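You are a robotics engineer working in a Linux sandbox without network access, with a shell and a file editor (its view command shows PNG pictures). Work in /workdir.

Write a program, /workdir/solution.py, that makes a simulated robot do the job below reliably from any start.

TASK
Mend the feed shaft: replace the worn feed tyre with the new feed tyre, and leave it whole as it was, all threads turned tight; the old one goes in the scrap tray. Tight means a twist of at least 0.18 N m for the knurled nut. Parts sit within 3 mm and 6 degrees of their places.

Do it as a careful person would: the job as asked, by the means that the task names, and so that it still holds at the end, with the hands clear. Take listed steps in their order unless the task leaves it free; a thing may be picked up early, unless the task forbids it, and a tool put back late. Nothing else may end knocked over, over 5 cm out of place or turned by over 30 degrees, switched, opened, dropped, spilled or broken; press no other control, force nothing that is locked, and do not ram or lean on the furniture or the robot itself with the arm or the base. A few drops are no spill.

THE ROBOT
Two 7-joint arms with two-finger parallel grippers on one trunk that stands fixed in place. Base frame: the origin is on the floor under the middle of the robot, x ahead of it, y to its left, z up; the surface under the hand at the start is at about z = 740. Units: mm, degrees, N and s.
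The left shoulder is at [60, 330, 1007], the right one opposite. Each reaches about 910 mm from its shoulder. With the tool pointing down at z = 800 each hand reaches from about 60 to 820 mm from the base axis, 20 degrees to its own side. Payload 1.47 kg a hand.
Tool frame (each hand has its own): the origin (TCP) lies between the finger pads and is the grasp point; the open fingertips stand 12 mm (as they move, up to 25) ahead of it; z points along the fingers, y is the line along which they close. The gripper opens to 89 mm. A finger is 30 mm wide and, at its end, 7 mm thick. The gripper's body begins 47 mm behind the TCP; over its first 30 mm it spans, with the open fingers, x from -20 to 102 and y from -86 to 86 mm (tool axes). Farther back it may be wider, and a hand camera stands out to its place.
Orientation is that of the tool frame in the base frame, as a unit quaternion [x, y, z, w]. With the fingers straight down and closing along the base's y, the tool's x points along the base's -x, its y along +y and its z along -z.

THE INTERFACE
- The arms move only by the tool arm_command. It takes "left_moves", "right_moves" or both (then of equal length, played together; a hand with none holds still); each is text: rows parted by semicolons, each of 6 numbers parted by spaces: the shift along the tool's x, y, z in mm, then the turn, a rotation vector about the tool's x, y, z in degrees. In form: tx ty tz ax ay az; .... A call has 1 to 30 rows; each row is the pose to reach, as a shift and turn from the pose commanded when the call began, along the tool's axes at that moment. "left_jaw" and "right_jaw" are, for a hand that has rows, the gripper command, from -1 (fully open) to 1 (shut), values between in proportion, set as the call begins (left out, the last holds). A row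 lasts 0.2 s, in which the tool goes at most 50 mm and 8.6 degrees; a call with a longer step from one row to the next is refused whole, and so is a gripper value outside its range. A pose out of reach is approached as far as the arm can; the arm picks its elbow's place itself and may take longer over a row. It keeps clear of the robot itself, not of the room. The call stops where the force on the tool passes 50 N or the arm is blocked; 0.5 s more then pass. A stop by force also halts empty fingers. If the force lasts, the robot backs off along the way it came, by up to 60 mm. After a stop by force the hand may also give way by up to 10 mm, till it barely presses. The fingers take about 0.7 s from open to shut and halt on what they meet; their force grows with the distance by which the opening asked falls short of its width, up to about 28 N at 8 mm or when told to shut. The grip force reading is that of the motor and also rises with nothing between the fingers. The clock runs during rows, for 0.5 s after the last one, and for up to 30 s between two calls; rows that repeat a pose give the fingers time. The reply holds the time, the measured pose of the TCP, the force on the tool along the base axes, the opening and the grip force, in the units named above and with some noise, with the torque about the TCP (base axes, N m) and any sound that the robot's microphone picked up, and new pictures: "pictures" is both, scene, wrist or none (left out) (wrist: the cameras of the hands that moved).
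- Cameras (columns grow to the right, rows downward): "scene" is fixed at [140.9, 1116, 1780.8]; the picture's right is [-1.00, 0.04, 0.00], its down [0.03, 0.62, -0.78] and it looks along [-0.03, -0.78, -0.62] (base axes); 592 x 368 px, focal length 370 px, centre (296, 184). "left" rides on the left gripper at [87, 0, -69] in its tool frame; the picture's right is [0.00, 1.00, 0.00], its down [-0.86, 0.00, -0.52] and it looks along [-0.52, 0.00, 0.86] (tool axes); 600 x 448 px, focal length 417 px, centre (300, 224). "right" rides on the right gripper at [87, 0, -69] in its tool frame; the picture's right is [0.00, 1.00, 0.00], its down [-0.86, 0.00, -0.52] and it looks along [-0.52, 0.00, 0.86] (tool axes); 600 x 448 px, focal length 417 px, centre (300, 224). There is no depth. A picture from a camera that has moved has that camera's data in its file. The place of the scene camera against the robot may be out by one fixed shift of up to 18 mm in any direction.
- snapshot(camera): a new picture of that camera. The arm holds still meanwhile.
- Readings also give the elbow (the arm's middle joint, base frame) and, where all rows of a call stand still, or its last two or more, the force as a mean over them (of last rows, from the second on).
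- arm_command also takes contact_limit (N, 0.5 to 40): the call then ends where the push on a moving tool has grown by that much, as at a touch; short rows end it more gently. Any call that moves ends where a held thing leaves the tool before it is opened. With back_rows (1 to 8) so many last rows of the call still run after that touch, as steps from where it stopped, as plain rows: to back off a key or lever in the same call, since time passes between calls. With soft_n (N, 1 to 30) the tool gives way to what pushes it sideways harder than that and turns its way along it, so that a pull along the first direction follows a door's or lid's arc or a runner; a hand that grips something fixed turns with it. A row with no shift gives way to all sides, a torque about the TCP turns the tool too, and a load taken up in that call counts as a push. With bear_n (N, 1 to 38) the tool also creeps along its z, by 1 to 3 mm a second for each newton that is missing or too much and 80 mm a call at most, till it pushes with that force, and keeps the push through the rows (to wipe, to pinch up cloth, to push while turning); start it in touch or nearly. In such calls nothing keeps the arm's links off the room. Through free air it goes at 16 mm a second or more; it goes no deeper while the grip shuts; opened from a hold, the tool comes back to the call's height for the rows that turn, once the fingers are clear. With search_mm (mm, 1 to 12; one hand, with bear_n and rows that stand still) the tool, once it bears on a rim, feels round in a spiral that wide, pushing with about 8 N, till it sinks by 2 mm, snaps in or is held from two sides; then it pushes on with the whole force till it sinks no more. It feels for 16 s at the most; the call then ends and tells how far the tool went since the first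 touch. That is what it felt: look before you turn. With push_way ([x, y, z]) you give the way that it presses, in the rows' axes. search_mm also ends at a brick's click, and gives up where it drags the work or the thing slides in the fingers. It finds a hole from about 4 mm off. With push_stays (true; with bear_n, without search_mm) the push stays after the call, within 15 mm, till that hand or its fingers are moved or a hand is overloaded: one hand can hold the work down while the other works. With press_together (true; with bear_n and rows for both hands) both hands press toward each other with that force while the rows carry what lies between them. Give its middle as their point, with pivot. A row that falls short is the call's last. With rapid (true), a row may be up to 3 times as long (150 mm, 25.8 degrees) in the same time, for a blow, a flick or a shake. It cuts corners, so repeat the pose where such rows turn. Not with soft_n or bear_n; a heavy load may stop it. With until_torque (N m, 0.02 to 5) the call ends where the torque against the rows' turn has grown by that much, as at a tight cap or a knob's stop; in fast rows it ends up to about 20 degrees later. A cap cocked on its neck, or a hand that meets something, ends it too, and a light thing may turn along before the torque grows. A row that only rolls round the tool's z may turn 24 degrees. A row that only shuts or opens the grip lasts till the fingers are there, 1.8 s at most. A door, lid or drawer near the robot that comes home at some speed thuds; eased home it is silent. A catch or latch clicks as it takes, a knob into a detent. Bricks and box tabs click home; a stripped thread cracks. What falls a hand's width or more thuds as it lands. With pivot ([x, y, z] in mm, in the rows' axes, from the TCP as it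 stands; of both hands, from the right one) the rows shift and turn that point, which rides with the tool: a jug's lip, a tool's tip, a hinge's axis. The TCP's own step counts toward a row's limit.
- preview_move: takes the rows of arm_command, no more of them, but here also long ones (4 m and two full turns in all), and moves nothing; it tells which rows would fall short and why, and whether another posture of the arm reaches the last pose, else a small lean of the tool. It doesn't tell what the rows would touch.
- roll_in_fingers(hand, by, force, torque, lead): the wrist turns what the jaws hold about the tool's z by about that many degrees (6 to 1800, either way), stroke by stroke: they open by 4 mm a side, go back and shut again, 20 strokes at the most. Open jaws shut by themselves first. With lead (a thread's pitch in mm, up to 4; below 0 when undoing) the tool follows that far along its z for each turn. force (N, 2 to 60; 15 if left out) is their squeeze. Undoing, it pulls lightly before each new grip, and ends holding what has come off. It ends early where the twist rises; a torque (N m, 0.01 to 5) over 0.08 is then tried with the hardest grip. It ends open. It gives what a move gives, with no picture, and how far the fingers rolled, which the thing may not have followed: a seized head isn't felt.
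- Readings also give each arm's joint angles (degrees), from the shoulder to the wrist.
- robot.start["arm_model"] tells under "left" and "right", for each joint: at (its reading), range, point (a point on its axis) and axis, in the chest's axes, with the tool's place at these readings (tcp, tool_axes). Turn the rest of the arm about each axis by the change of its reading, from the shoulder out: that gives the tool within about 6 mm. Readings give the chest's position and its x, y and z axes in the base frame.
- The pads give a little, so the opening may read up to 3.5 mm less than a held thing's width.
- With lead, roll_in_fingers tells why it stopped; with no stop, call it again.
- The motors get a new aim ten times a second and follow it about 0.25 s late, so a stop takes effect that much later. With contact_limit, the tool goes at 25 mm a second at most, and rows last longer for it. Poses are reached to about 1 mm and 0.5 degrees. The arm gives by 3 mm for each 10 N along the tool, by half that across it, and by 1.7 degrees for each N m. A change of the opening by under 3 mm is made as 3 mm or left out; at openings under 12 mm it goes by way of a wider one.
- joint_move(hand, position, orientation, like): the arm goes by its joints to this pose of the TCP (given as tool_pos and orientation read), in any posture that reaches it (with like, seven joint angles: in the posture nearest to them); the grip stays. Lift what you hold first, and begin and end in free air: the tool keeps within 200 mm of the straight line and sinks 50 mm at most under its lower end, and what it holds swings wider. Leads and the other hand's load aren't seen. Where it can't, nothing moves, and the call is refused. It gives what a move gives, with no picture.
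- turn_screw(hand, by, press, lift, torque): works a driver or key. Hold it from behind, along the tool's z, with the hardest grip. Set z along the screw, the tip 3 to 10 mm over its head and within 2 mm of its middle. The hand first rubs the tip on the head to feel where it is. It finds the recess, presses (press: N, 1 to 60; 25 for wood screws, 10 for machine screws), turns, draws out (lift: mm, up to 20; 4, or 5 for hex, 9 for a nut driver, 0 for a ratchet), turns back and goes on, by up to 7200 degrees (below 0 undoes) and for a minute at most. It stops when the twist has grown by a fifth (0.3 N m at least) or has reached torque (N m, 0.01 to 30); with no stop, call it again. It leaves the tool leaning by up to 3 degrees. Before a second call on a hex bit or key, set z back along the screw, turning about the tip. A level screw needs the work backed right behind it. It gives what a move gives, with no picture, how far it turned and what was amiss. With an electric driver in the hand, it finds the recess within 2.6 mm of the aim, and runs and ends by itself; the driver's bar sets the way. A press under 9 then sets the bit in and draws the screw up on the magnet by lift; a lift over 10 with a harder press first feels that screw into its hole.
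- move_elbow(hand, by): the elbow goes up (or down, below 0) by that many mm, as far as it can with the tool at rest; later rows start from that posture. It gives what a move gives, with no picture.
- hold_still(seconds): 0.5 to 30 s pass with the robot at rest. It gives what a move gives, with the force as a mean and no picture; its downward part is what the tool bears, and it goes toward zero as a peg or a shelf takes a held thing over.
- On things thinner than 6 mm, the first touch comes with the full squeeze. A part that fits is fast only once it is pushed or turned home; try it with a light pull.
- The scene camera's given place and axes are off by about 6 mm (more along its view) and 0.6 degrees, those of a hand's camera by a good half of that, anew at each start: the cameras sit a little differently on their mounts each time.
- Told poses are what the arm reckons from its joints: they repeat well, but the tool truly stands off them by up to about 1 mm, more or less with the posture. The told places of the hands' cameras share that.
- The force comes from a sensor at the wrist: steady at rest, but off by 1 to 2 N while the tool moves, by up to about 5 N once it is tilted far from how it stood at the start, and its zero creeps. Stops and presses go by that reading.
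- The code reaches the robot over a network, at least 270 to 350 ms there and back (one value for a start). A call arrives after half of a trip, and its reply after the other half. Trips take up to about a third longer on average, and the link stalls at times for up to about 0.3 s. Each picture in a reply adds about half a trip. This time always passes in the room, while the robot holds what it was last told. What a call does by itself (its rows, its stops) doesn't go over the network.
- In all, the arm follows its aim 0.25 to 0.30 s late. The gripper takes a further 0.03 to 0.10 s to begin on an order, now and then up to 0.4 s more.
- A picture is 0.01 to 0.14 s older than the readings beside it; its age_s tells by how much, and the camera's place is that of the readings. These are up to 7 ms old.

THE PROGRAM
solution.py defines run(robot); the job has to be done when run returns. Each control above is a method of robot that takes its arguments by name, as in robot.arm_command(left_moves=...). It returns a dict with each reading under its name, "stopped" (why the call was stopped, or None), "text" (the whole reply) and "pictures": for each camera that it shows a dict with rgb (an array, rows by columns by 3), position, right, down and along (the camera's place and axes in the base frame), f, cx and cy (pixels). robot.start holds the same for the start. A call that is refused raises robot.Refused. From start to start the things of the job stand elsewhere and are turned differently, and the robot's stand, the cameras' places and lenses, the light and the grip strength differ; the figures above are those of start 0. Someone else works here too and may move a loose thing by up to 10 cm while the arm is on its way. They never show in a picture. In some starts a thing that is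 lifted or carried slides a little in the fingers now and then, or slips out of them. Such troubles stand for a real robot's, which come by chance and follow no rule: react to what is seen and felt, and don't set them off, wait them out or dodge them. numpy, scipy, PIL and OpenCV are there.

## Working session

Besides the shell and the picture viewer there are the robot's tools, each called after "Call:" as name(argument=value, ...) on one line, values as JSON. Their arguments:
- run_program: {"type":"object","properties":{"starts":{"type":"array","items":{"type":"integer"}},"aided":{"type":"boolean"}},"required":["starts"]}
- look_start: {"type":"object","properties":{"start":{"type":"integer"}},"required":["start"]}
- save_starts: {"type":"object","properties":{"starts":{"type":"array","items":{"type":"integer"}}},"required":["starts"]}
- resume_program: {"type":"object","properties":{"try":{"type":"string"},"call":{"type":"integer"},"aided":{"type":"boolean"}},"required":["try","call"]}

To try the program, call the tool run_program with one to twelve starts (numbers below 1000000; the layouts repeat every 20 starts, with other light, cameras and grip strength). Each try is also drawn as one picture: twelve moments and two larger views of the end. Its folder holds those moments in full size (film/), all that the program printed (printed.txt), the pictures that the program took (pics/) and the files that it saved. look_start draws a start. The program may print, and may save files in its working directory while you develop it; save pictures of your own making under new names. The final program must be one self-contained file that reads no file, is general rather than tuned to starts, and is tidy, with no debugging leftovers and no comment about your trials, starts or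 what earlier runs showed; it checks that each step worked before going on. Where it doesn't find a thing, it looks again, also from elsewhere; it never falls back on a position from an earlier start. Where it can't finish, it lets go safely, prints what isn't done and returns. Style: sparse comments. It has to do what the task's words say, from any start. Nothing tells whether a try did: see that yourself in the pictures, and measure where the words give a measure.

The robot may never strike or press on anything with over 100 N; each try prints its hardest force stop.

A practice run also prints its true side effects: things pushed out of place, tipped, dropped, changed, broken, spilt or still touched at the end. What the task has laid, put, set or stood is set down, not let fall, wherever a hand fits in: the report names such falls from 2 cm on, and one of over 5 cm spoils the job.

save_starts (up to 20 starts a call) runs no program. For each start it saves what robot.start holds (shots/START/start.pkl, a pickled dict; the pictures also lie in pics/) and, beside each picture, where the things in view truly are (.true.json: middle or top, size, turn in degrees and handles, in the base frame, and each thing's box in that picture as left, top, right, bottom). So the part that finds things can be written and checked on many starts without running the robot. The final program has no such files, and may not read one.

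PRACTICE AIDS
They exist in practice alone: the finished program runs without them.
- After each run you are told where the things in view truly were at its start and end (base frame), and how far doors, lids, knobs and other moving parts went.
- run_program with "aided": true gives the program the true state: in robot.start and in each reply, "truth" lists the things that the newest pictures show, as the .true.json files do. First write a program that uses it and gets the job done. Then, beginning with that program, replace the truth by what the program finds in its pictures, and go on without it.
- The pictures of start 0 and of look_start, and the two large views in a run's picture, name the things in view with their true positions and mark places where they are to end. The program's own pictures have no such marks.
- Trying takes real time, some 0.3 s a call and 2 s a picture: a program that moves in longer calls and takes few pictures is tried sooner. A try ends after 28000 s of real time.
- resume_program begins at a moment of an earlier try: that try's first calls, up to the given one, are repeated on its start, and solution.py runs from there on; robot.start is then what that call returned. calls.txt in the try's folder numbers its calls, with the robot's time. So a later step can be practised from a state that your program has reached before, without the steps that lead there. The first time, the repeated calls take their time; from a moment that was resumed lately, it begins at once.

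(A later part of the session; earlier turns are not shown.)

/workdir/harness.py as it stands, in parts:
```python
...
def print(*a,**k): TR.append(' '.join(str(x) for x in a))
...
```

```bash
cd /workdir && cat src/b_arm.py
```

```text
class Aim(NamedTuple):
    """A pose of the TCP. At yaw 0 the camera faces the robot; a positive tilt dips the camera."""
    p: np.ndarray
    yaw: float
    tilt: float = 0.0

    @property
    def R(self):
        return turn(UP * self.yaw) @ turn([0, -self.tilt, 0]) @ np.diag([-1.0, 1.0, -1.0])

    @property
    def frame(self):
        return Frame(self.p, self.R)

    def shifted(self, by):
        return self._replace(p=self.p + by)

    def at_height(self, z):
        return self._replace(p=np.array([*self.p[:2], z]))

    def is_like(self, other):
        return apart(self.p, other.p) < 8 and abs(turn_of(self.R.T @ other.R)).max() < 25


def aim_for(point, in_tool, yaw, tilt=0.0):
    aim = Aim(np.asarray(point, float), yaw, tilt)
    return aim.shifted(-aim.R @ in_tool)


class Grasp(NamedTuple):
    """Where a part's middle goes in the tool frame, how the hand is turned, and the opening on the part."""
    point: np.ndarray
    yaw: float
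    tilt: float
    width: float
    gape: float = GAPE

    def aim(self, pose):
        return aim_for(pose.p, self.point, self.yaw, self.tilt)


def hand_hull(width):
    boxes = [box * side for box in finger_boxes(width) for side in ([1, 1, 1], [1, -1, 1])]
    boxes += [([-30, -56, -80], [30, 56, -47]), ([-40, -56, -180], [40, 56, -80]), ([-59, -28, -122], [-40, 28, -80]),
              ([30, -17, -130], [107, 17, -64]), ([-65, -65, -300], [65, 65, -180])]
    points = []
    for low, high in boxes:
        inside = grid(*(np.linspace(a, b, int(abs(b - a) / 8) + 2) for a, b in zip(low, high)))
        points.append(inside[((inside == low) | (inside == high)).any(1)])
    return np.vstack(points)


class Arm:
    def __init__(self, robot, side):
        self.robot, self.side = robot, side
        self.sign = 1 if side == "left" else -1
        self.shoulder = np.array([60.0, 330.0 * self.sign])
        self.mount, self.white, self.calibrated, self.strained = np.zeros(6), None, False, False
        self.held = self.held_width = self.seen = self.correction = None
        self.read(robot.start)
        self.resync()
        self.first_view = self.view(robot.start["pictures"][side])
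        self.white = self.first_view.white

    def read(self, reply):
        x, y, z, w = reply[self.side + "_orientation"]
        half = np.array([x, y, z])
        R = turn(unit(half) * 2 * np.degrees(np.arctan2(np.linalg.norm(half), w)))
        self.tool = Frame(np.array(reply[self.side + "_tool_pos"], float), R)
        self.force = np.array(reply[self.side + "_wrist_force"], float)
        self.twist = reply[self.side + "_wrist_torque"][2]
        self.width = reply[self.side + "_grip_width"]
        self.joints = reply[self.side + "_joint angles"]
        self.wrist = self.joints[6]
        return reply

    def resync(self):
        """Takes the measured pose for the commanded one. The yaw counts whole turns, as the wrist does."""
        R = self.tool.R
        yaw = bearing([R[1, 1], -R[0, 1]])
        tilt = np.degrees(np.arctan2(-R[2, 0], -R[2, 2]))
        near = self.azimuth(self.tool.p) + self.sign * (180 + self.wrist)
        self.aim = Aim(self.tool.p, near + wrap(yaw - near), tilt)
        self.commanded = self.tool

    def azimuth(self, point):
        return bearing(point[:2] - self.shoulder)

    def yaw_at(self, point, yaw=None):
        """The given yaw as the wrist can have it there; by default an easy one."""
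        middle = self.azimuth(point) + 180 * self.sign
        return middle - 140 * self.sign if yaw is None else middle + wrap(yaw - middle)

    def over(self, point, z=CRUISE, reach=660.0):
        way = np.asarray(point[:2]) - self.shoulder
        xy = self.shoulder + unit(way) * np.clip(np.linalg.norm(way), 260.0, reach)
        return Aim(np.array([*xy, z]), self.yaw_at(xy))

    def forearm(self, aim):
        elbow = np.r_[(aim.p[:2] + self.shoulder) / 2, 1050.0]
        wrists = aim.frame.out(np.array([76 * turn(UP * angle)[0] - 247 * UP for angle in range(0, 360, 30)]))
        wrists = wrists[np.argsort(np.linalg.norm(wrists - elbow, axis=1))[:7]]
        return np.linspace(wrists, elbow, 12).reshape(-1, 3)

    def steps(self, path, step, swing):
        aims, a = [], self.aim
        for b in path:
            angle = np.hypot(b.yaw - a.yaw, b.tilt - a.tilt)
            n = int(max(np.linalg.norm(b.p - a.p) / step, angle / swing) + 0.999) or 1
            aims += [Aim(*(u + (v - u) * k / n for u, v in zip(a, b))) for k in range(1, n + 1)]
            a = b
        return aims

    def rows(self, rows):
        return {self.side + "_moves": "; ".join(" ".join(f"{v:.3f}" for v in row) for row in rows)}

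    def rows_to(self, aims):
        return self.rows([np.r_[self.commanded.into(a.p), turn_of(self.commanded.R.T @ a.R)] for a in aims])

    def reaches(self, *path):
        try:
            reply = self.robot.preview_move(**self.rows_to(self.steps(path, 400.0, 45.0)))
        except self.robot.Refused:
            return False
        return "fall short" not in reply["text"]

    def command(self, rows, width=None, **options):
        if width is not None:
            options[self.side + "_jaw"] = float(np.clip(1 - width / 44.4, -1, 1))
        try:
            return self.read(self.robot.arm_command(**rows, **options))
        except self.robot.Refused as why:
            self.resync()
            raise Setback(f"a move was refused: {why}") from why

    def check_grip(self):
        part = self.held
        if part and abs(self.width - self.held_width) > 3.5:
            self.held, self.held_width = part if self.width > 9.5 else None, self.width
            self.resync()
            raise Setback(f"the {part.name} {'turned in' if self.held else 'slipped out of'} the fingers")

    def move(self, *path, step=32.0, width=None, touch=None):
        """Goes through the aims. With touch (N) it ends at a contact, and tells whether it did."""
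        aims = self.steps(path, step, 7.5)
        options = {"contact_limit": touch} if touch else {}
        while aims:
            n = max(k for k in range(1, 31) if k <= len(aims) and
                    all(abs(a.yaw - self.aim.yaw) + abs(a.tilt - self.aim.tilt) < 165 for a in aims[:k]))
            chunk, aims = aims[:n], aims[n:]
            reply = self.command(self.rows_to(chunk), width, **options)
            self.check_grip()
            if touch and "as much as was asked" in (reply["stopped"] or ""):
                way = unit(chunk[-1].p - self.aim.p)
                self.aim = chunk[-1]._replace(p=self.aim.p + way * ((self.tool.p - self.aim.p) @ way))
                self.commanded = self.aim.frame
                return True
            self.arrive(chunk[-1], reply)
        return False

    def arrive(self, aim, reply):
        miss, twist = self.tool.p - aim.p, turn_of(self.tool.R @ aim.R.T)
        cut_short = reply["stopped"] or "out of reach" in reply["text"]
        # Rows are relative, so a lasting miss in free air is an error in the reckoned command.
        share = 1.0 if cut_short else 0.35 * (np.linalg.norm(self.force) < 3)
        self.aim, self.commanded = aim, Frame(aim.p + share * miss, turn(share * twist) @ aim.R)
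        if reply["stopped"] or np.linalg.norm(miss) > 6 or np.linalg.norm(twist) > 4:
            if cut_short:
                self.resync()
            self.strained = True
            raise Setback(f"the {self.side} arm fell short of its aim: {reply['stopped'] or 'out of reach'}")

    def jaw(self, width):
        self.command(self.rows([np.zeros(6)]), width)

    def release(self):
        self.held = None
        self.jaw(self.width + GAPE)

    def settle(self, aim, within):
        for _ in range(4):
            self.move(aim, step=15.0)
            if apart(self.tool.p, aim.p) < within:
                break

    def roll(self, degrees, rise, width, swing=23.0, **options):
        """Sets the jaws, then turns the upright tool (anticlockwise above 0). Tells whether the twist stopped it."""
        n = int(abs(degrees) / swing) + 1
        rows = [np.array([0, 0, -rise, 0, 0, -degrees]) * k / n for k in range(n + 1)]
        reply = self.command(self.rows(rows), width, **options)
        if reply["stopped"]:
            self.resync()
            return True
        self.arrive(Aim(self.aim.p + rise * UP, self.aim.yaw + degrees), reply)
        return False

    def press(self, shifts, **options):
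        rows = [np.r_[shift @ self.commanded.R, 0, 0, 0] for shift in shifts]
        self.command(self.rows(rows), push_way=list(-self.commanded.R[2]), **options)
        self.check_grip()
        self.aim = self.aim._replace(p=self.tool.p)
        self.commanded = self.aim.frame

    @property
    def grip(self):
        return self.seen.carry(self.correction)

    def regard(self, view):
        seen = find_in_hand(self.held, view, self.seen)
        self.seen = seen or self.seen
        return seen is not None

    def underside(self):
        return self.tool.out(self.grip.p)[2] - self.held.height / 2

    def view(self, picture):
        return View(picture, self.tool, self.width, self.mount, self.white)

    def look(self):
        return self.view(self.robot.snapshot(camera=self.side)["pictures"][self.side])

    def refold(self):
        home = self.over(self.aim.p, TABLE + 310, reach=480.0)
        with suppress(Setback):
            self.move(self.aim._replace(p=home.p), step=45.0)
        half, side = np.radians(home.yaw) / 2, self.sign
        like = [self.azimuth(home.p) + 70 * side, 45, -90 * side, 100, 45 * side, 85, -110]
        with suppress(self.robot.Refused):
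            self.read(self.robot.joint_move(hand=self.side, position=list(home.p), like=like,
                                            orientation=[-np.sin(half), np.cos(half), 0.0, 0.0]))
        self.resync()
        self.strained = False

    def rise(self):
        with suppress(Setback):
            if self.aim.p[2] < CRUISE - 5:
                self.move(self.aim.at_height(CRUISE))
        if self.aim.p[2] < SHAFT_TOP + 25:
            self.move(self.aim._replace(p=self.over(self.aim.p, reach=600.0).p))
        with suppress(Setback):
            if abs(self.aim.tilt) > 3:
                self.move(Aim(self.over(self.aim.p, self.aim.p[2]).p, self.aim.yaw))
        shoulder, _, upper_arm, _, forearm, bend, _ = self.joints
        if self.strained or max(abs(shoulder), abs(upper_arm) - 20, abs(forearm) + 15) > 120 or bend < 0:
            self.refold()

    def park(self):
        rest = np.array([250.0, 520.0 * self.sign, 1080.0])
        if np.linalg.norm(self.aim.p - rest) > 10:
            self.rise()
            self.move(Aim(rest, self.yaw_at(rest)), step=45.0)
```

```bash
cd /workdir && sed -n 1,420p src/c_job.py
```

```text
class Job:
    def __init__(self, robot):
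        self.right, self.left = Arm(robot, "right"), Arm(robot, "left")
        self.stack = [WORN, SPACER, DISC, BUSH, NUT]
        self.loose = {}         # poses of the parts that are known to rest off the shaft
        self.seated = {}        # by seat, the gap that the camera read before the part was touched
        self.holder = self.tray = None
        self.failed = []        # aims at which a grasp went wrong
        self.refuted = []       # places at which a close look didn't show the part
        self.tries = 0
        self.cells = grid(np.arange(200.0, 900, 5), np.arange(-600.0, 600, 5), [TABLE])
        self.bare = np.zeros(len(self.cells), bool)

    # ---- finding things

    def use(self, arm):
        (self.left if arm is self.right else self.right).park()
        if self.holder is not None and not arm.calibrated:
            self.calibrate(arm)
        return arm

    def look_from(self, arm, aim, width):
        arm.rise()
        arm.move(aim._replace(yaw=arm.yaw_at(aim.p, aim.yaw)), step=45.0, width=width)
        return arm.look()

    def sweep(self, near):
        aside = 40 * min(self.tries, 1) * turn(UP * 137 * self.tries)[:2, 0]
        spots = [np.array([x, y]) for x in (300.0, 470.0) for y in (-420.0, -220.0, -20.0, 180.0, 400.0)]
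        spots.sort(key=lambda spot: (spot[1] > 300) != (near[1] > 300) or apart(spot + [120, 0], near) / 1e4)
        for spot in spots:
            arm = self.use(self.left if spot[1] > 300 else self.right)
            aim = arm.over(spot + aside, TABLE + 290)
            yield self.look_from(arm, aim._replace(yaw=arm.sign * max(0.0, arm.sign * aim.yaw - 10)), OPEN)

    def search(self, name, finder, views, near):
        for view in chain(views, self.sweep(near)):
            found = finder(view)
            if found is not None:
                return found
        raise Setback(f"the {name} is nowhere to be seen")

    def map_table(self, view):
        seen = view.sees(self.cells, 6.0)
        if seen.any():
            self.bare[seen] |= view.sample(view.mask("table"), view.project(self.cells[seen])[:, None])[:, 0] > 0.9

    def find_holder(self, view):
        def plausible(pose):
            if self.holder is not None:
                return apart(pose.p, self.holder.p) < 130
            return DISC.coloured(view, Frame(np.array([*pose.p[:2], DISC.seat]))) > 0.25

        return find_block(holder_body(self.stack, True), view, "slate", plausible)

    def find_tray(self, views, near):
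        self.tray = self.search("scrap tray", lambda view: find_block(TRAY, view, "red"), views, near)

    def survey(self):
        views = [self.right.first_view, self.left.first_view]
        for view in views:
            self.map_table(view)
        self.holder = self.search("shaft holder", self.find_holder, views, self.right.aim.p)
        self.find_tray(views, self.holder.p)
        found = [fit_loose(NEW, [view], pose) for view in views for pose in guesses(NEW, view, self.in_work_area)[:4]]
        match, pose = max(found, key=lambda item: item[0], default=(0, None))
        if match > 0.5:
            self.loose[NEW] = pose
        self.use(self.right)
        if NEW not in self.loose:
            self.locate(NEW)

    def calibrate(self, arm):
        if arm is self.right:
            view = self.look_from(arm, arm.over(self.holder.p, CRUISE + 40), OPEN)
            self.holder, before = self.find_holder(view), self.holder
            if self.holder is None or apart(before.p, self.holder.p) > 25:
                raise Setback("the shaft holder isn't where it seemed to be")
            top = arm.over(self.holder.p, reach=720.0)
            aims = [top._replace(yaw=top.yaw - 130), top._replace(yaw=top.yaw - 65).shifted(40 * UP),
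                    aim_for(top.at_height(SHAFT_TOP + 5).p, [0, 0, 60], top.yaw, 30), top]
        else:
            way = unit(self.holder.p[:2] - arm.shoulder)
            top = arm.over(self.holder.p[:2] - 50 * way, reach=600.0)
            aims = [top._replace(yaw=top.yaw - 20), arm.over(top.p[:2] - 70 * way, CRUISE + 70)]
        views = [self.look_from(arm, aim, OPEN) for aim in aims]
        body = holder_body(self.stack, True)
        slack = (6, 6, 0.7, 0, 0, 3) if arm is self.right else (0.5, 0.5, 0.5, 0, 0, 0.5)
        pose, mount = fit_mount(body, views, self.holder, slack)
        note("calibration", arm.side, mount, pose.p, [edge_match(body, view, pose)[0] for view in views])
        if min(edge_match(body, view, pose)[0] for view in views) < 0.5:
            raise Setback(f"the {arm.side} camera's views of the holder don't agree")
        arm.mount, arm.calibrated = mount, True
        if arm is self.right:
            self.holder = pose
        for view in views:
            self.map_table(view)

    def track_holder(self, view):
        """Updates the holder's pose from a close view; tells whether it is about where it was."""
        body = holder_body(self.stack)
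        poses = [Frame(self.holder.p, turn(UP * a) @ self.holder.R) for a in span(9, 3)]
        pose = best_match(body, view, poses, grid(span(6, 1), span(6, 1), [0]))[0][1]
        pose = refine(body, [view], pose, (3, 3, 0, 0, 0, 3), windows=(3, 2, 2))
        matches = [edge_match(shape, view, pose)[0] for shape in (body, Body(block=PLATE, covers=body.covers))]
        note("holder", pose.p, bearing(pose.R[:, 0]), matches)
        if max(matches) > 0.55:
            self.holder = pose
        return max(matches) > 0.55

    def visit_holder(self, swing=0.0):
        for _ in range(3):
            arm = self.use(self.right)
            aim = arm.over(self.holder.p, reach=720.0)
            view = self.look_from(arm, aim._replace(yaw=aim.yaw - swing), 60.0)
            if self.track_holder(view):
                return view
            found = self.search("shaft holder", self.find_holder, [view], self.holder.p)
            self.holder = Frame(np.array([*found.p[:2], self.holder.p[2]]), found.R)
            swing += 35.0
        raise Setback("the shaft holder isn't seen clearly")

    def gap(self, part):
        """Looks how far over its seat the part sits on the shaft; None if it isn't on it."""
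        if part in self.loose:
            return None
        self.stack = [other for other in self.stack if other is not part]
        for swing in (0.0, 60.0):
            self.stack.append(part)
            gap = gap_on_shaft(part, self.visit_holder(swing), self.holder)
            if gap is not None:
                return gap - self.seated.setdefault(part.seat, np.clip(gap, -2, 2))
            self.stack.pop()
        return None

    def in_work_area(self, point, margin):
        edge = np.percentile(self.cells[self.bare, 0], 2) if self.bare.any() else 0.0
        return (edge - 30 - margin < point[0] < self.holder.p[0] + 230 + margin and abs(point[1]) < 700 + margin
                and apart(point, self.holder.p) > 28 - margin)

    def hand_for(self, point):
        return self.use(self.right if apart(point, self.right.shoulder) < 790 or point[1] < 0 else self.left)

    def part_view(self, part, view):
        return view.seeking(part, holder_body(self.stack), self.holder)

    def circle(self, near):
        arm = self.hand_for(near)
        top = arm.over(near[:2] + 25 * turn(UP * 137 * self.tries)[:2, 0], CRUISE + 35, reach=620.0)
        for swing in (0, 80, 160, 240):
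            yield self.look_from(arm, top._replace(yaw=top.yaw + arm.sign * (swing + 20 * (self.tries % 3))), OPEN)

    def hunt(self, part, near):
        """Searches until two views agree on the part's pose. Returns that and the views that show it best."""
        def plausible(point, margin):
            taken = any(apart(point, pose.p) < other.radius - margin for other, pose in self.loose.items())
            return self.in_work_area(point, margin) and not taken

        def rests(pose):
            height = pose.p[2] - part.depth(pose.R) - TABLE
            crowded = min(apart(pose.p, thing.p) for thing in (self.holder, self.tray)) < 100
            return -5 < height < (46 if crowded else 14) and plausible(pose.p, 0)

        def merit(pose):
            matches = sorted(likeness(part, view, pose) for view in views)[::-1]
            doubt = 0.15 * (abs(wrap(4 * pose.lean)) > 4) + 0.2 * any(apart(pose.p, p) < 15 for p in self.refuted)
            return np.mean(matches[:2]) + 0.2 * np.maximum(np.array(matches[2:]) - 0.5, 0).sum() - doubt

        views, guessed, found = [], [], []
        for view in chain(self.circle(near), self.sweep(near)):
            view = self.part_view(part, view)
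            new = guesses(part, view, plausible)
            pairs = [(view, other, pose) for other in views for pose in new]
            pairs += [(other, view, pose) for other, pose in guessed]
            views.append(view)
            guessed += [(view, pose) for pose in new]
            for first, second, pose in pairs:
                if unit(first.eye.p - pose.p) @ unit(second.eye.p - pose.p) < 0.985:
                    match, pose = find_again(part, [first, second], pose, 30)
                    if match > 0.55 and rests(pose) and min(likeness(part, v, pose) for v in (first, second)) > 0.48:
                        found.append(pose)
            found = sorted(found, key=merit)[-5:]
            if found and merit(found[-1]) > (0.72 if len(views) < 4 else 0.6):
                break
        if not found:
            raise Setback(f"the {part.name} is nowhere to be seen")
        pose = found[-1]
        note("hunted", part.name, pose.p, pose.lean, merit(pose), [likeness(part, v, pose) for v in views])
        return pose, sorted(views, key=lambda v: -likeness(part, v, pose))[:2]

    def locate(self, part):
        expected, pose = self.loose.pop(part, None), None
        if expected and part.lean(expected.R) < 20:
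            arm = self.hand_for(expected.p)
            views = [self.part_view(part, self.look_from(arm, arm.over(expected.p), 70.0))]
            pose = find_standing(part, views[0], expected)
        if pose is None:
            pose, views = self.hunt(part, expected.p if expected else self.holder.p)
        self.loose[part] = pose
        return views

    # ---- room to move

    def headroom(self, points, margin, but=None):
        """How far each point has to rise to be over all known things that are within the margin of it."""
        def block(pose, half):
            return (abs(pose.into(points)[:, :2]) - half[:2]).max(1)

        def off(pose):
            return np.linalg.norm((points - pose.p)[:, :2], axis=1)

        shaft, body = off(self.holder), holder_body(self.stack)
        things = [(shaft - radius, TABLE + top) for radius, _, top in body.solids + body.covers]
        things += [(block(self.holder, PLATE), TABLE + PLATE[2]),
                   (abs(block(self.tray, TRAY.block) + 2) - 2, TABLE + TRAY.block[2])]
        for part, pose in self.loose.items():
            if part is not but:
                radius = np.hypot(part.radius, part.height / 2 * (pose.lean > 10))
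                things.append((off(pose) - radius, pose.p[2] + part.depth(pose.R)))
        return np.max([np.where(side < margin, top - points[:, 2], -np.inf) for side, top in things], 0)

    def forearm_room(self, arm, aim):
        x, y, z = (arm.forearm(aim) - self.on_axis(SHAFT_TOP)).T
        under = FOREARM ** 2 - x * x - y * y
        return (np.sqrt(under[under > 0]) - z[under > 0]).max(initial=-np.inf)

    def fits(self, arm, aim, opening, part):
        """Whether the arm has room at the aim without leaning over what stands behind the work."""
        points = aim.frame.out(hand_hull(opening))
        behind = max(self.holder.p[0] + 150, aim.p[0] + 60) + 0.7 * (points[:, 2] - TABLE)
        clear = (points[:, 0] < behind) & (self.headroom(points, 2.5, part) < 1)
        return clear.all() and self.forearm_room(arm, aim) < 0

    def from_cells(self, point):
        return np.linalg.norm(self.cells[:, :2] - point[:2], axis=1)

    def free_spots(self, arm, near):
        bare = self.bare.reshape(len(np.unique(self.cells[:, 0])), -1).astype(np.uint8)
        bare = cv2.morphologyEx(bare, cv2.MORPH_CLOSE, np.ones((2, 2), np.uint8))
        room = 5 * cv2.distanceTransform(np.pad(bare, 1), cv2.DIST_L2, 5)[1:-1, 1:-1].ravel()
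        good = (room > 28) & (self.from_cells(self.holder.p) > 105) & (self.from_cells(self.tray.p) > 110)
        good &= self.cells[:, 0] < self.holder.p[0] + 70
        for reacher in (arm, self.right):
            good &= abs(self.from_cells(reacher.shoulder) - 490) < 180
        for part, pose in self.loose.items():
            good &= self.from_cells(pose.p) > (90 if part is NEW else 65)
        cost = self.from_cells(near) - np.minimum(room, 45) + 1.5 * np.maximum(self.holder.p[0] - self.cells[:, 0], 0)
        for _ in range(16):
            if not good.any():
                break
            spot = self.cells[good][cost[good].argmin()]
            good &= self.from_cells(spot) > 25
            yield spot

    def yaws(self, arm, point):
        """Yaws for working at a point, easiest first; after repeated setbacks others come first."""
        offsets = np.roll([0, -15, 20, 40, 60, 80, 105, 130, 160, 190, 220, 250], -3 * (self.tries // 3))
        return list(arm.yaw_at(point) + arm.sign * offsets)

    def square_yaws(self, arm, point):
        sides = product((self.holder, self.tray), range(0, 360, 90))
        return [arm.yaw_at(point, bearing(thing.R[:, 0]) + quarter) for thing, quarter in sides]

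    def choose(self, arm, part, pose, grasps):
        beyond = set()
        for grasp in grasps:
            aim = grasp.aim(pose)
            if (aim.yaw, aim.tilt) in beyond or any(map(aim.is_like, self.failed)):
                continue
            if self.fits(arm, aim, grasp.width + grasp.gape, part):
                if arm.reaches(aim.at_height(CRUISE), aim):
                    return grasp
                beyond.add((aim.yaw, aim.tilt))
        return None

    def working_grasps(self, part, point):
        return [Grasp(part.hold(part.tilt), yaw, part.tilt, part.width) for yaw in self.yaws(self.right, point)]

    def any_grasps(self, arm, part):
        """Grasps of a part however it rests, first those with which it can be stood up."""
        pose = self.loose[part]
        axis = pose.R[:, 2]
        lying = abs(axis[2]) < 0.7
        # Each way is a yaw, the opening on the part, and how much higher than usual the fingers may stay.
        high = (part.radius if lying else part.height / 2) - 6
        ways = [(bearing(axis) + k, part.width, high) for k in (0, 180) if abs(axis[2]) < 0.99]
        ways += [(bearing(axis) + k, part.height - 1.5, 2 * part.radius - 12) for k in (90, 270) if abs(axis[2]) < 0.2]
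        for yaw in self.yaws(arm, pose.p) + self.square_yaws(arm, pose.p):
            skew = abs(Aim(UP, yaw).R[:, 1] @ axis)
            if skew < 0.35:
                ways.append((yaw, part.width + 0.7 * skew * part.height, high))
        ranked = []
        for tilt, (yaw, width, high) in product((0.0, 30.0, -50.0), ways):
            R, (ahead, _, up) = Aim(UP, yaw, tilt).R, Aim(UP, 0.0, tilt).R
            left = min(part.lean(Aim(UP, yaw, then).R @ R.T @ pose.R) for then in TILTS)
            shifts = [(aside, 0) for aside in (0, 6, -6, 11, -11)] + [(aside, high) for aside in (0, 6, -6) if high > 4]
            for (aside, rise), gape in product(shifts, (GAPE, 7.0)):
                point = part.hold(tilt, lying) + aside * ahead - rise * up
                grasp = Grasp(point, arm.yaw_at(pose.p, yaw), tilt, width, gape)
                awkward = abs(aside) + 0.6 * rise - gape + 3 * max(width - part.width - 1, 0)
                ranked.append(((left + 10) // 30, awkward, grasp))
        return [grasp for *_, grasp in sorted(ranked, key=lambda item: item[:2])]

    # ---- holding parts

    def close_on(self, arm, part, pose, width):
        arm.jaw(0.0)
        if not min(width, part.width) - 3 < arm.width < width + 3:
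            raise Setback(f"the fingers missed the {part.name}")
        view, on_shaft = arm.look(), part in self.stack
        body = part.threaded(pose.p[2]) if on_shaft else part
        slack = (0.2 if arm.aim.tilt else 1.5, 1.5, 0, 0, 0, 0)
        grip = arm.tool.holds(refine(body, [view], pose, slack, turn(UP * arm.aim.yaw), (5, 3, 2, 2)))
        seen = grip if on_shaft else find_in_hand(part, view, grip) or grip
        # The table tells the part's range better than its size does, so later looks are corrected by as much.
        arm.held, arm.held_width, arm.seen = part, arm.width, seen
        arm.correction = seen.holds(grip) if np.linalg.norm(seen.p - grip.p) < 2.5 else Frame(np.zeros(3))
        self.loose.pop(part, None)

    def pick(self, arm, part, views, grasp):
        pose = self.loose[part]
        aim = grasp.aim(pose)
        arm.move(aim.at_height(CRUISE), width=grasp.width + grasp.gape)
        arm.move(aim.shifted((2 * part.depth(pose.R) + 26) * UP))
        close = self.part_view(part, arm.look())
        pose = find_again(part, views + [close], pose, 8)[1]
        note("close", part.name, pose.p, pose.lean, [likeness(part, v, pose) for v in views + [close]])
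        if likeness(part, close, pose) < 0.4:
            self.refuted.append(pose.p)
            raise Setback(f"the {part.name} is no longer where it was")
        planned, self.loose[part], aim = self.loose[part], pose, grasp.aim(pose)
        if part.lean(planned.R.T @ pose.R) > 15:
            raise Setback(f"the {part.name} doesn't lie as it seemed to")
        self.failed.append(aim)
        arm.move(aim.at_height(arm.aim.p[2] - 12))
        if arm.move(aim, step=5.0, touch=4.0):
            if arm.aim.p[2] > aim.p[2] + 4:
                raise Setback(f"the fingers met something on the way to the {part.name}")
            arm.move(arm.aim.shifted(1.5 * UP))
        self.close_on(arm, part, pose, grasp.width)
        self.failed.pop()

    def carry(self, arm, goal):
        hull = np.vstack([hand_hull(arm.width), arm.grip.out(arm.held.rims())])
        path = []
        for aim in [arm.aim] + arm.steps([goal.at_height(arm.aim.p[2])], 8.0, 7.0):
            points = aim.frame.out(hull)
            rise = max(self.headroom(points, 16.0).max() + 14, TABLE + LOW - points[:, 2].min(),
                       self.forearm_room(arm, aim))
            path.append(aim.shifted(rise * UP))
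        heights = np.array([aim.p[2] for aim in path])
        heights[[0, -1]] = max(heights[0], arm.aim.p[2]), max(heights[-1], goal.p[2])
        heights = np.minimum(np.maximum.accumulate(heights), np.maximum.accumulate(heights[::-1])[::-1])
        bends = np.r_[1, abs(np.diff(heights, 2)), 1] > 0.3
        arm.move(*(aim.at_height(z) for aim, z, bend in zip(path, heights, bends) if bend), goal)

    def set_down(self, arm, aim):
        part = arm.held
        if not arm.move(aim.shifted(-14 * UP), step=3.5, touch=3.0) or arm.aim.p[2] > aim.p[2] + 12:
            self.bare &= self.from_cells(arm.tool.out(arm.grip.p)) > 30
            raise Setback(f"the {part.name} can't be set down there")
        self.loose[part] = arm.tool.carry(arm.grip)
        note("set down", part.name, self.loose[part].p, arm.aim.p[2] - aim.p[2])
        arm.release()
        arm.rise()

    def resting_aim(self, arm, spot, tilt):
        tips = grid([-15, 15], [0], [finger_reach(arm.width)]) - arm.grip.p
        R = Aim(spot, 0.0, tilt).R
        pose = Frame(spot + max(arm.held.depth(R @ arm.grip.R), -(tips @ R.T)[:, 2].min()) * UP)
        grasps = [Grasp(arm.grip.p, yaw, tilt, arm.width) for yaw in self.yaws(arm, spot)]
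        grasp = self.choose(arm, arm.held, pose, grasps)
        return grasp and grasp.aim(pose)

    def put_aside(self, arm):
        part = arm.held
        best = min(TILTS, key=lambda tilt: part.lean(Aim(UP, 0.0, tilt).R @ arm.grip.R))
        for tilt, spot in product((best, 0.0), self.free_spots(arm, arm.aim.p)):
            pose = Frame(spot + part.height / 2 * UP)
            grasps = self.working_grasps(part, spot)[:5]
            roomy = any(self.fits(self.right, grasp.aim(pose), grasp.width + GAPE, part) for grasp in grasps)
            aim = roomy and self.resting_aim(arm, spot, tilt)
            if aim:
                self.carry(arm, aim.shifted(LOW * UP))
                return self.set_down(arm, aim)
        raise Setback(f"there is no free place for the {part.name}")

    def drag(self, arm, part):
        """Draws a part toward the open table with the shut fingers' tips on its top. Tells whether it could."""
        def hindrance(way):
            return sum((self.headroom(pose.out(part.rims()) + d * way, 0.0, part) > 3).sum() / d for d in (8, 16, 30))

        pose = self.loose[part]
        top = Frame(pose.p + part.depth(pose.R) * UP)
        yaws = self.square_yaws(arm, pose.p) + self.yaws(arm, pose.p)
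        touches = [Grasp(np.array([x, 0, finger_reach(0)]), yaw, tilt, 0.0, 0.0)
                   for x, tilt in ((0, 0.0), (11, 0.0), (-11, 0.0), (15, 30.0)) for yaw in yaws]
        touch = self.choose(arm, part, top, touches)
        if touch is None:
            return False
        aim = touch.aim(top)
        ways = [unit((spot - pose.p) * [1, 1, 0]) for spot in self.free_spots(arm, pose.p)]
        ways = [way for way in ways if all(self.fits(arm, aim.shifted(d * way), 0.0, part) for d in (15, 30))]
        if not ways:
            return False
        way = min(ways, key=hindrance)
        note("drag", arm.side, way, hindrance(way), touch.point, touch.yaw, touch.tilt)
        arm.move(aim.at_height(CRUISE), width=0.0)
        arm.move(aim.shifted(25 * UP))
        if arm.move(aim.shifted(-6 * UP), step=3.5, touch=2.5):
            arm.press([3 * k * way for k in range(11)], bear_n=3)
            self.loose[part] = Frame(pose.p + 30 * way, pose.R)
        arm.rise()
        return True

    def shift(self, part, views):
        """Stands a part up, or brings it to where the right hand can take it."""
        pose = self.loose[part]
```

```bash
cd /workdir && sed -n '420,$p' src/c_job.py
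```

```text
        pose = self.loose[part]
        arms = [arm for arm in (self.right, self.left) if apart(pose.p, arm.shoulder) < 830]
        for arm in arms:
            self.use(arm).rise()
            grasp = self.choose(arm, part, pose, self.any_grasps(arm, part))
            if grasp:
                note("shift", arm.side, np.round(grasp.point, 1), *np.round(grasp[1:], 1))
                self.pick(arm, part, views, grasp)
                return self.put_aside(arm)
        if not any(self.drag(self.use(arm), part) for arm in arms):
            raise Setback(f"neither hand can get at the {part.name}")

    def fetch(self, part):
        for _ in range(6):
            views = self.locate(part)
            pose = self.loose[part]
            if pose.lean < 8 and apart(pose.p, self.right.shoulder) < 790:
                grasp = self.choose(self.use(self.right), part, pose, self.working_grasps(part, pose.p))
                if grasp:
                    return self.pick(self.right, part, views, grasp)
            self.shift(part, views)
        raise Setback(f"the {part.name} won't stand up")

    # ---- on the shaft

    def on_axis(self, z):
        return np.array([*self.holder.p[:2], z])

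    def surround(self, part, gap):
        arm, z = self.right, part.seat + gap * (gap > 1.5)

        def aim():
            return aim_for(self.on_axis(z), part.hold(part.tilt), arm.yaw_at(self.holder.p), part.tilt)

        arm.move(aim().shifted(max(SHAFT_TOP - z + part.height / 2 + 10, 30) * UP), width=part.width + GAPE)
        if not self.track_holder(arm.look()):
            raise Setback("the shaft holder has moved")
        arm.move(aim().at_height(arm.aim.p[2] - 5))
        if arm.move(aim(), step=5.0, touch=6.0) and arm.aim.p[2] > aim().p[2] + 3:
            raise Setback(f"the fingers met something on the way to the {part.name}")
        return Frame(self.on_axis(z))

    def wind(self, wrist):
        """Turns the open hand to about this wrist angle and centres it on the nut. Returns the nut's gap."""
        arm = self.right
        arm.roll(arm.wrist - wrist, 0.0, NUT.width + 12)
        view = arm.look()
        gap = gap_on_shaft(NUT, view, self.holder) if self.track_holder(view) else None
        if gap is None:
            raise Setback("the knurled nut isn't seen on the shaft")
        arm.move(aim_for(self.on_axis(NUT.seat + gap), NUT.hold(0.0), arm.aim.yaw))
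        return gap

    def unscrew(self):
        """Turns the nut until a light pull lifts it, and returns its pose."""
        arm = self.right
        for _ in range(12):
            gap = self.wind(155.0)
            if gap < 2:
                arm.roll(30.0, 0.1, 0.0, swing=6.0)
            sweep = arm.wrist + 155.0
            if arm.roll(sweep, PITCH * sweep / 360, 0.0, until_torque=0.25):
                raise Setback("the knurled nut turns too hard")
            if gap + PITCH * sweep / 360 > THREAD - 1:
                before = arm.tool.p[2]
                arm.move(arm.aim.at_height(before + 2.8))
                note("pull", arm.tool.p[2] - before)
                if arm.tool.p[2] > before + 1.4:
                    return Frame(arm.tool.out(NUT.hold(0.0)))
        raise Setback("the knurled nut doesn't come off")

    def take_off(self, part, gap):
        arm, pose = self.right, self.surround(part, gap)
        self.close_on(arm, part, self.unscrew() if part is NUT else pose, part.width)
        self.stack.remove(part)
        clear = arm.aim.shifted((SHAFT_TOP + 14 - arm.underside()) * UP)
        if arm.move(clear, step=2.0 if part is NUT else 5.0, touch=6.0):
            raise Setback(f"the {part.name} sticks on the shaft")

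    def shaft_aim(self, z):
        arm = self.right
        axis = arm.grip.R[:, 2] * -np.sign(arm.grip.R[2, 2])
        tilt = np.degrees(np.arctan2(-axis[0], -axis[2]))
        return aim_for(self.on_axis(z + arm.held.height / 2), arm.grip.p, arm.yaw_at(self.holder.p), tilt)

    def thread_on(self, part):
        arm = self.right
        hover = self.shaft_aim(SHAFT_TOP + (14 if part.tilt else 30))
        self.carry(arm, hover)
        view = arm.look()
        if not arm.regard(view) or not self.track_holder(view):
            raise Setback(f"the {part.name} and the shaft aren't both seen")
        aim = self.shaft_aim(SHAFT_TOP + 3)
        if abs(aim.tilt - part.tilt) > 8 or abs(arm.grip.p - part.hold(part.tilt)).max() > 8:
            raise Setback(f"the {part.name} has slid too far in the fingers")
        arm.settle(aim, 0.35)
        if arm.move(self.shaft_aim(SHAFT_TOP - 5), step=1.6, touch=3.0):
            note("RIM", arm.tool.out(arm.grip.p) - self.holder.p)
            arm.press(np.zeros((2, 3)), bear_n=5, search_mm=3)
            if arm.underside() > SHAFT_TOP - 2.5:
                raise Setback(f"the {part.name} didn't go over the shaft")
            self.felt_shaft(arm.tool.out(arm.grip.p))

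    def felt_shaft(self, point):
        self.holder = Frame(np.r_[point[:2], self.holder.p[2]], self.holder.R)

    def centre_in_play(self):
        """Feels the held part's play round the shaft, just over where it stands, and goes to the middle of it."""
        arm = self.right
        z = arm.underside() + 3
        for way in np.eye(3)[:2]:
            ends = []
            for side in (2.2, -2.2):
                arm.move(self.shaft_aim(z).shifted(side * way), step=1.5)
                ends.append(arm.tool.out(arm.grip.p) - self.holder.p)
            note("play", (ends[0] - ends[1]) @ way, np.mean(ends, 0) @ way)
            self.felt_shaft(self.holder.p + way * (np.mean(ends, 0) @ way))
        arm.settle(self.shaft_aim(z), 0.25)

    def slide_down(self, part):
        """Lowers the held part to its seat. It may catch on the shoulder under the thread."""
        arm = self.right
        seat = part.seat - part.height / 2 + THREAD * (part is NUT)
        for k in range(10):
            arm.move(self.shaft_aim(seat - 5), step=2.0 if part is NUT else 5.0, touch=4.0)
            note("lowered", part.name, arm.underside() - seat)
            if arm.underside() < seat + 3:
                break
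            if k % 3 == 0 and arm.underside() < SHAFT_TOP - 8:
                self.centre_in_play()
            else:
                circle = [min(0.3 + 0.07 * n, 1.1) * turn(UP * 50 * n)[0] for n in range(14)]
                arm.press(circle + [np.zeros(3)], bear_n=2)
        self.stack = [other for other in self.stack if other is not part] + [part]
        arm.release()

    def run_down(self):
        """Turns the nut until it binds, and tells whether it is down then."""
        arm = self.right
        for _ in range(12):
            gap = self.wind(-155.0)
            sweep = 155.0 - arm.wrist
            if arm.roll(-sweep, -PITCH * sweep / 360 - 0.3, 0.0, swing=12.0 if gap < 3 else 23.0, until_torque=0.1):
                return gap < 4
        return False

    def tighten(self):
        """Turns the nut slowly up to the twist, then by small steps until the resting wrist reads it."""
        arm = self.right
        arm.jaw(NUT.width + 12)
        self.wind(-90.0)
        rest, weight, twist = arm.twist, arm.force[2], 0.0
        arm.jaw(0.0)
        # Bearing down keeps the holder from turning on the table.
        arm.move(arm.aim.shifted(-2 * UP))
        if arm.roll(-45.0, -0.15, 0.0, swing=2.0, until_torque=TIGHT - 0.04):
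            for _ in range(14):
                arm.roll(-3.0, np.clip(0.25 * (arm.force[2] - weight - 7), -2, 2), 0.0, swing=1.5)
                twist = max(twist, arm.twist - rest)
                note("twist", arm.twist - rest, arm.force[2] - weight)
                if twist > TIGHT:
                    break
        arm.jaw(NUT.width + 12)
        if twist < TIGHT - 0.03:
            raise Setback("the knurled nut doesn't get tight")
        print(f"the knurled nut is tight at {twist:.2f} N m")

    # ---- the steps

    def strip(self, part):
        gap = self.gap(part)
        if gap is not None:
            self.take_off(part, gap)
            self.put_aside(self.right)
        self.locate(part)

    def is_scrapped(self):
        self.find_tray(self.locate(WORN), self.tray.p)
        pose = self.loose[WORN]
        return abs(self.tray.into(pose.p)[:2]).max() < 45 and pose.p[2] < TABLE + 30

    def scrap(self):
        arm = self.right
        gap = None if NEW in self.stack else self.gap(WORN)
        if gap is not None:
            self.take_off(WORN, gap)
        elif self.is_scrapped():
            return
        else:
            self.fetch(WORN)
        aims = (self.resting_aim(arm, self.tray.p + 4 * UP, arm.aim.tilt - less) for less in (0, 10, 20, 30))
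        aim = next(filter(None, aims), None)
        if aim is None:
            raise Setback("there is no way into the scrap tray")
        self.carry(arm, aim.shifted(LOW * UP))
        self.set_down(arm, aim)
        if not self.is_scrapped():
            raise Setback("the worn feed tyre isn't in the scrap tray")

    def fit(self, part):
        gap = self.gap(part)
        limit = 4.0 + THREAD * (part is NUT)
        if gap is None:
            self.fetch(part)
            self.thread_on(part)
        elif gap > limit:
            self.close_on(self.right, part, self.surround(part, gap), part.width)
        else:
            return gap
        self.slide_down(part)
        gap = self.gap(part)
        if gap is None or gap > limit:
            raise Setback(f"the {part.name} isn't on its seat")
        return gap

    def screw_on(self):
        self.surround(NUT, self.fit(NUT))
        if not self.run_down():
            self.right.jaw(NUT.width + 12)
            self.strip(NUT)
            raise Setback("the knurled nut didn't run down its thread")
        self.tighten()
        gap = self.gap(NUT)
        if gap is None or gap > 2.5:
            raise Setback("the knurled nut isn't down")

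    def steps(self):
        yield "find the shaft, the tray and the new tyre", self.survey
        for part in (NUT, BUSH, DISC, SPACER):
            yield f"take off the {part.name}", partial(self.strip, part)
        yield "put the worn feed tyre in the scrap tray", self.scrap
        for part in (NEW, SPACER, DISC, BUSH):
            yield f"fit the {part.name}", partial(self.fit, part)
        yield "screw the knurled nut on tight", self.screw_on
        yield "see that the worn feed tyre is still in the tray", self.scrap

    def recover(self):
        for arm in (self.right, self.left):
            if arm.held:
                middle = arm.tool.out(arm.grip.p)
                if apart(middle, self.holder.p) < 5 and arm.underside() < SHAFT_TOP - 3:
                    self.slide_down(arm.held)
                else:
                    self.put_aside(arm)
            if arm.aim.p[2] < CRUISE - 5:
                arm.jaw(arm.width + 8)
            arm.rise()

    def attempt(self, step):
        for tries in range(8):
            self.tries = tries
            try:
                if tries:
                    self.recover()
                step()
                return True
            except Exception as why:
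                print(f"setback: {why}")
        return False

    def withdraw(self):
        self.recover()
        self.right.park()
        self.left.park()


def run(robot):
    job = Job(robot)
    steps = list(job.steps())
    while steps and job.attempt(steps[0][1]):
        steps.pop(0)
    if not job.attempt(job.withdraw):
        steps.append(("clear the hands", None))
    print("not done: " + "; ".join(name for name, _ in steps) if steps else "the feed shaft is mended")
```

```bash
cd /workdir && python3 - <<'E'
L=[l.split() for l in open('runs/027_start330/calls.txt')]
prev=0
out=[]
for l in L:
    t=float(l[1]); out.append(f"{l[0]}:{l[3][:4]}({t-prev:.1f})"); prev=t
print(' '.join(out))
E
ls runs/027_start330/pics | tr '\n' ' '; ls runs/027_start330/film
```

```text
1:arm_(5.0) 2:arm_(2.1) 3:snap(0.3) 4:arm_(5.0) 5:snap(0.4) 6:arm_(2.8) 7:snap(0.5) 8:arm_(3.1) 9:snap(0.3) 10:arm_(2.0) 11:arm_(1.1) 12:snap(0.3) 13:arm_(2.4) 14:snap(0.4) 15:arm_(1.9) 16:snap(0.4) 17:arm_(1.2) 18:arm_(1.9) 19:arm_(4.1) 20:snap(0.3) 21:arm_(1.4) 22:arm_(2.5) 23:arm_(3.6) 24:arm_(3.9) 25:snap(0.3) 26:arm_(1.3) 27:arm_(2.7) 28:arm_(3.5) 29:arm_(3.9) 30:snap(0.3) 31:arm_(1.4) 32:arm_(4.3) 33:arm_(3.9) 34:snap(0.3) 35:arm_(1.3) 36:arm_(3.9) 37:arm_(4.3) 38:snap(0.4) 39:arm_(1.3) 40:arm_(4.1) 41:arm_(4.3) 42:snap(0.3) 43:arm_(1.3) 44:arm_(4.0) 45:arm_(1.1) 46:arm_(4.3) 47:snap(0.4) 48:arm_(1.3) 49:arm_(3.9) 50:arm_(1.1) 51:arm_(4.3) 52:snap(0.4) 53:arm_(1.4) 54:arm_(3.9) 55:arm_(1.1) 56:arm_(1.2) 57:snap(0.3) 58:arm_(2.8) 59:prev(0.4) 60:arm_(4.1) 61:arm_(3.2) 62:arm_(1.3) 63:arm_(2.0) 64:arm_(1.2) 65:snap(0.3) 66:arm_(1.8) 67:snap(0.4) 68:arm_(6.6) 69:snap(0.3) 70:arm_(9.3) 71:snap(0.3) 72:arm_(1.5) 73:snap(0.4) 74:arm_(1.2) 75:arm_(2.3) 76:arm_(1.4) 77:snap(0.3) 78:arm_(3.0) 79:prev(0.4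) 80:arm_(3.6) 81:arm_(3.4) 82:arm_(1.3) 83:arm_(2.1) 84:arm_(1.6) 85:snap(0.4) 86:arm_(1.9) 87:snap(0.4) 88:arm_(1.9) 89:snap(0.5) 90:arm_(1.3) 91:arm_(2.9) 92:arm_(1.5) 93:snap(0.3) 94:arm_(3.4) 95:prev(0.4) 96:arm_(4.3) 97:arm_(3.2) 98:arm_(1.3) 99:arm_(2.2) 100:arm_(1.7) 101:snap(0.3) 102:arm_(1.9) 103:snap(0.4) 104:arm_(1.4) 105:snap(0.3) 106:arm_(1.4) 107:arm_(3.8) 108:arm_(1.4) 109:snap(0.3) 110:arm_(4.4) 111:prev(0.4) 112:arm_(3.9) 113:arm_(3.3) 114:arm_(1.3) 115:arm_(2.0) 116:arm_(1.7) 117:snap(0.3) 118:arm_(1.7) 119:snap(0.3) 120:arm_(2.2) 121:snap(0.3) 122:arm_(1.4) 123:arm_(4.8) 124:arm_(2.3) 125:snap(0.3) 126:arm_(5.4) 127:prev(0.3) 128:prev(0.4) 129:prev(0.4) 130:prev(0.3) 131:arm_(5.0) 132:arm_(3.3) 133:arm_(1.3) 134:arm_(2.1) 135:arm_(1.4) 136:arm_(1.7) 137:snap(0.4) 138:arm_(3.0) 139:snap(0.3) 140:prev(0.5) 141:arm_(1.9) 142:arm_(1.7) 143:snap(0.4) 144:arm_(1.3) 145:arm_(2.5) 146:arm_(1.8) 147:snap(0.3) 148:arm_(5.5) 149:snap(0.3) 150:arm_(1.4) 151:arm_(1.0) 152:arm_(1.1) 153:arm_(1.1) 154:arm_(1.9) 155:arm_(1.7) 156:arm_(1.5) 157:arm_(1.5) 158:arm_(1.5) 159:arm_(1.5) 160:arm_(1.1) 161:arm_(1.1) 162:arm_(1.1) 163:arm_(1.1) 164:arm_(1.4) 165:arm_(4.0) 166:arm_(4.3) 167:arm_(1.2) 168:arm_(1.7) 169:arm_(1.8) 170:arm_(1.7) 171:snap(0.3) 172:arm_(2.6) 173:snap(0.4) 174:prev(0.5) 175:arm_(2.5) 176:arm_(1.7) 177:snap(0.3) 178:arm_(1.4) 179:arm_(2.5) 180:arm_(1.3) 181:snap(0.3) 182:arm_(4.5) 183:snap(0.3) 184:arm_(1.6) 185:arm_(1.9) 186:arm_(3.8) 187:arm_(1.5) 188:arm_(1.2) 189:arm_(1.3) 190:arm_(1.5) 191:arm_(1.7) 192:join(4.4) 193:arm_(1.7) 194:snap(0.3) 195:arm_(2.8) 196:snap(0.3) 197:prev(0.5) 198:arm_(2.5) 199:arm_(2.1) 200:snap(0.3) 201:arm_(1.3) 202:arm_(2.1) 203:arm_(1.3) 204:snap(0.3) 205:arm_(4.8) 206:snap(0.3) 207:arm_(1.5) 208:arm_(1.1) 209:arm_(1.1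) 210:arm_(1.1) 211:arm_(1.9) 212:arm_(1.9) 213:arm_(1.4) 214:arm_(1.5) 215:arm_(1.5) 216:arm_(1.4) 217:arm_(1.1) 218:arm_(2.5) 219:arm_(1.4) 220:arm_(1.4) 221:arm_(1.7) 222:snap(0.3) 223:arm_(2.0) 224:snap(0.4) 225:prev(0.5) 226:arm_(1.7) 227:arm_(2.0) 228:snap(0.3) 229:arm_(1.3) 230:arm_(2.2) 231:arm_(1.2) 232:snap(0.4) 233:arm_(4.2) 234:snap(0.3) 235:arm_(1.6) 236:arm_(1.1) 237:arm_(1.0) 238:arm_(1.1) 239:arm_(1.8) 240:arm_(2.3) 241:arm_(1.3) 242:arm_(1.3) 243:arm_(1.7) 244:snap(0.3) 245:arm_(2.5) 246:snap(0.3) 247:arm_(2.7) 248:snap(0.4) 249:arm_(6.5) 250:snap(0.3) 251:prev(6.0) 252:arm_(3.3) 253:arm_(2.1) 254:snap(0.3) 255:arm_(1.4) 256:arm_(2.1) 257:arm_(1.3) 258:snap(0.4) 259:arm_(4.6) 260:snap(0.3) 261:arm_(1.7) 262:arm_(1.1) 263:arm_(2.1) 264:arm_(18.2) 265:arm_(1.6) 266:arm_(1.2) 267:arm_(1.5) 268:arm_(1.6) 269:snap(0.3) 270:arm_(1.8) 271:snap(0.4) 272:arm_(1.4) 273:arm_(1.9) 274:arm_(1.6) 275:snap(0.3) 276:arm_(1.3) 277:arm_(5.5) 278:arm_(3.9) 279:snap(0.5) 280:arm_(1.3) 281:arm_(5.1) 282:arm_(4.0) 283:snap(0.3) 284:arm_(1.3) 285:arm_(5.1) 286:arm_(4.0) 287:snap(0.3) 288:arm_(1.3) 289:arm_(6.1) 290:arm_(3.9) 291:snap(0.4) 292:arm_(1.3) 293:arm_(5.2) 294:arm_(3.9) 295:snap(0.3) 296:arm_(1.4) 297:arm_(7.7) 298:arm_(4.0) 299:snap(0.4) 300:arm_(1.2) 301:arm_(8.0) 302:arm_(3.9) 303:snap(0.3) 304:arm_(1.4) 305:arm_(4.2) 306:arm_(1.2) 307:arm_(1.7) 308:snap(0.3) 309:arm_(1.3) 310:arm_(1.5) 311:arm_(1.1) 312:arm_(3.7) 313:arm_(1.7) 314:arm_(1.3) 315:arm_(1.3) 316:arm_(2.1) 317:snap(0.4) 318:arm_(2.1) 319:snap(0.3) 320:arm_(3.8)
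000_left.json 000_left.png 000_right.json 000_right.png 000_scene.json 000_scene.png 004_right.json 004_right.png 007_right.json 007_right.png 009_right.json 009_right.png 012_right.json 012_right.png 015_right.json 015_right.png 018_right.json 018_right.png 020_right.json 020_right.png 025_right.json 025_right.png 032_right.json 032_right.png 039_right.json 039_right.png 045_right.json 045_right.png 050_right.json 050_right.png 056_right.json 056_right.png 063_right.json 063_right.png 069_right.json 069_right.png 076_right.json 076_right.png 086_right.json 086_right.png 088_right.json 088_right.png 091_right.json 091_right.png 094_right.json 094_right.png 096_right.json 096_right.png 100_right.json 100_right.png 110_right.json 110_right.png 112_right.json 112_right.png 114_right.json 114_right.png 119_right.json 119_right.png 128_right.json 128_right.png 131_right.json 131_right.png 133_right.json 133_right.png 137_right.json 137_right.png 147_right.json 147_right.png 149_right.json 149_right.png 151_right.json 151_right.png 156_right.json 156_right.png 169_right.json 169_right.png 171_right.json 171_right.png 176_right.json 176_right.png 180_right.json 180_right.png 182_right.json 182_right.png 207_right.json 207_right.png 209_right.json 209_right.png 213_right.json 213_right.png 217_right.json 217_right.png 220_right.json 220_right.png 232_right.json 232_right.png 234_right.json 234_right.png 238_right.json 238_right.png 242_right.json 242_right.png 245_right.json 245_right.png 262_right.json 262_right.png 264_right.json 264_right.png 268_right.json 268_right.png 272_right.json 272_right.png 274_right.json 274_right.png 285_right.json 285_right.png 287_right.json 287_right.png 289_right.json 289_right.png 292_right.json 292_right.png 296_right.json 296_right.png 300_right.json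 300_right.png 302_right.json 302_right.png 313_right.json 313_right.png 315_right.json 315_right.png 319_right.json 319_right.png 323_right.json 323_right.png 328_right.json 328_right.png 332_right.json 332_right.png 336_right.json 336_right.png 341_right.json 341_right.png 345_right.json 345_right.png 350_right.json 350_right.png 355_right.json 355_right.png 364_right.json 364_right.png 366_right.json 366_right.png 00_0s.png
01_25s.png
02_60s.png
03_88s.png
04_111s.png
05_143s.png
06_205s.png
07_260s.png
08_321s.png
09_400s.png
10_548s.png
11_614s.png
```

```bash
cd /workdir && cp solution.py final_027.py && cat > solution.py <<'E'
def run(robot):
    print(robot.start["text"])
    robot.snapshot(camera="right")
    robot.snapshot(camera="scene")
E
```

```text
(no output)
```

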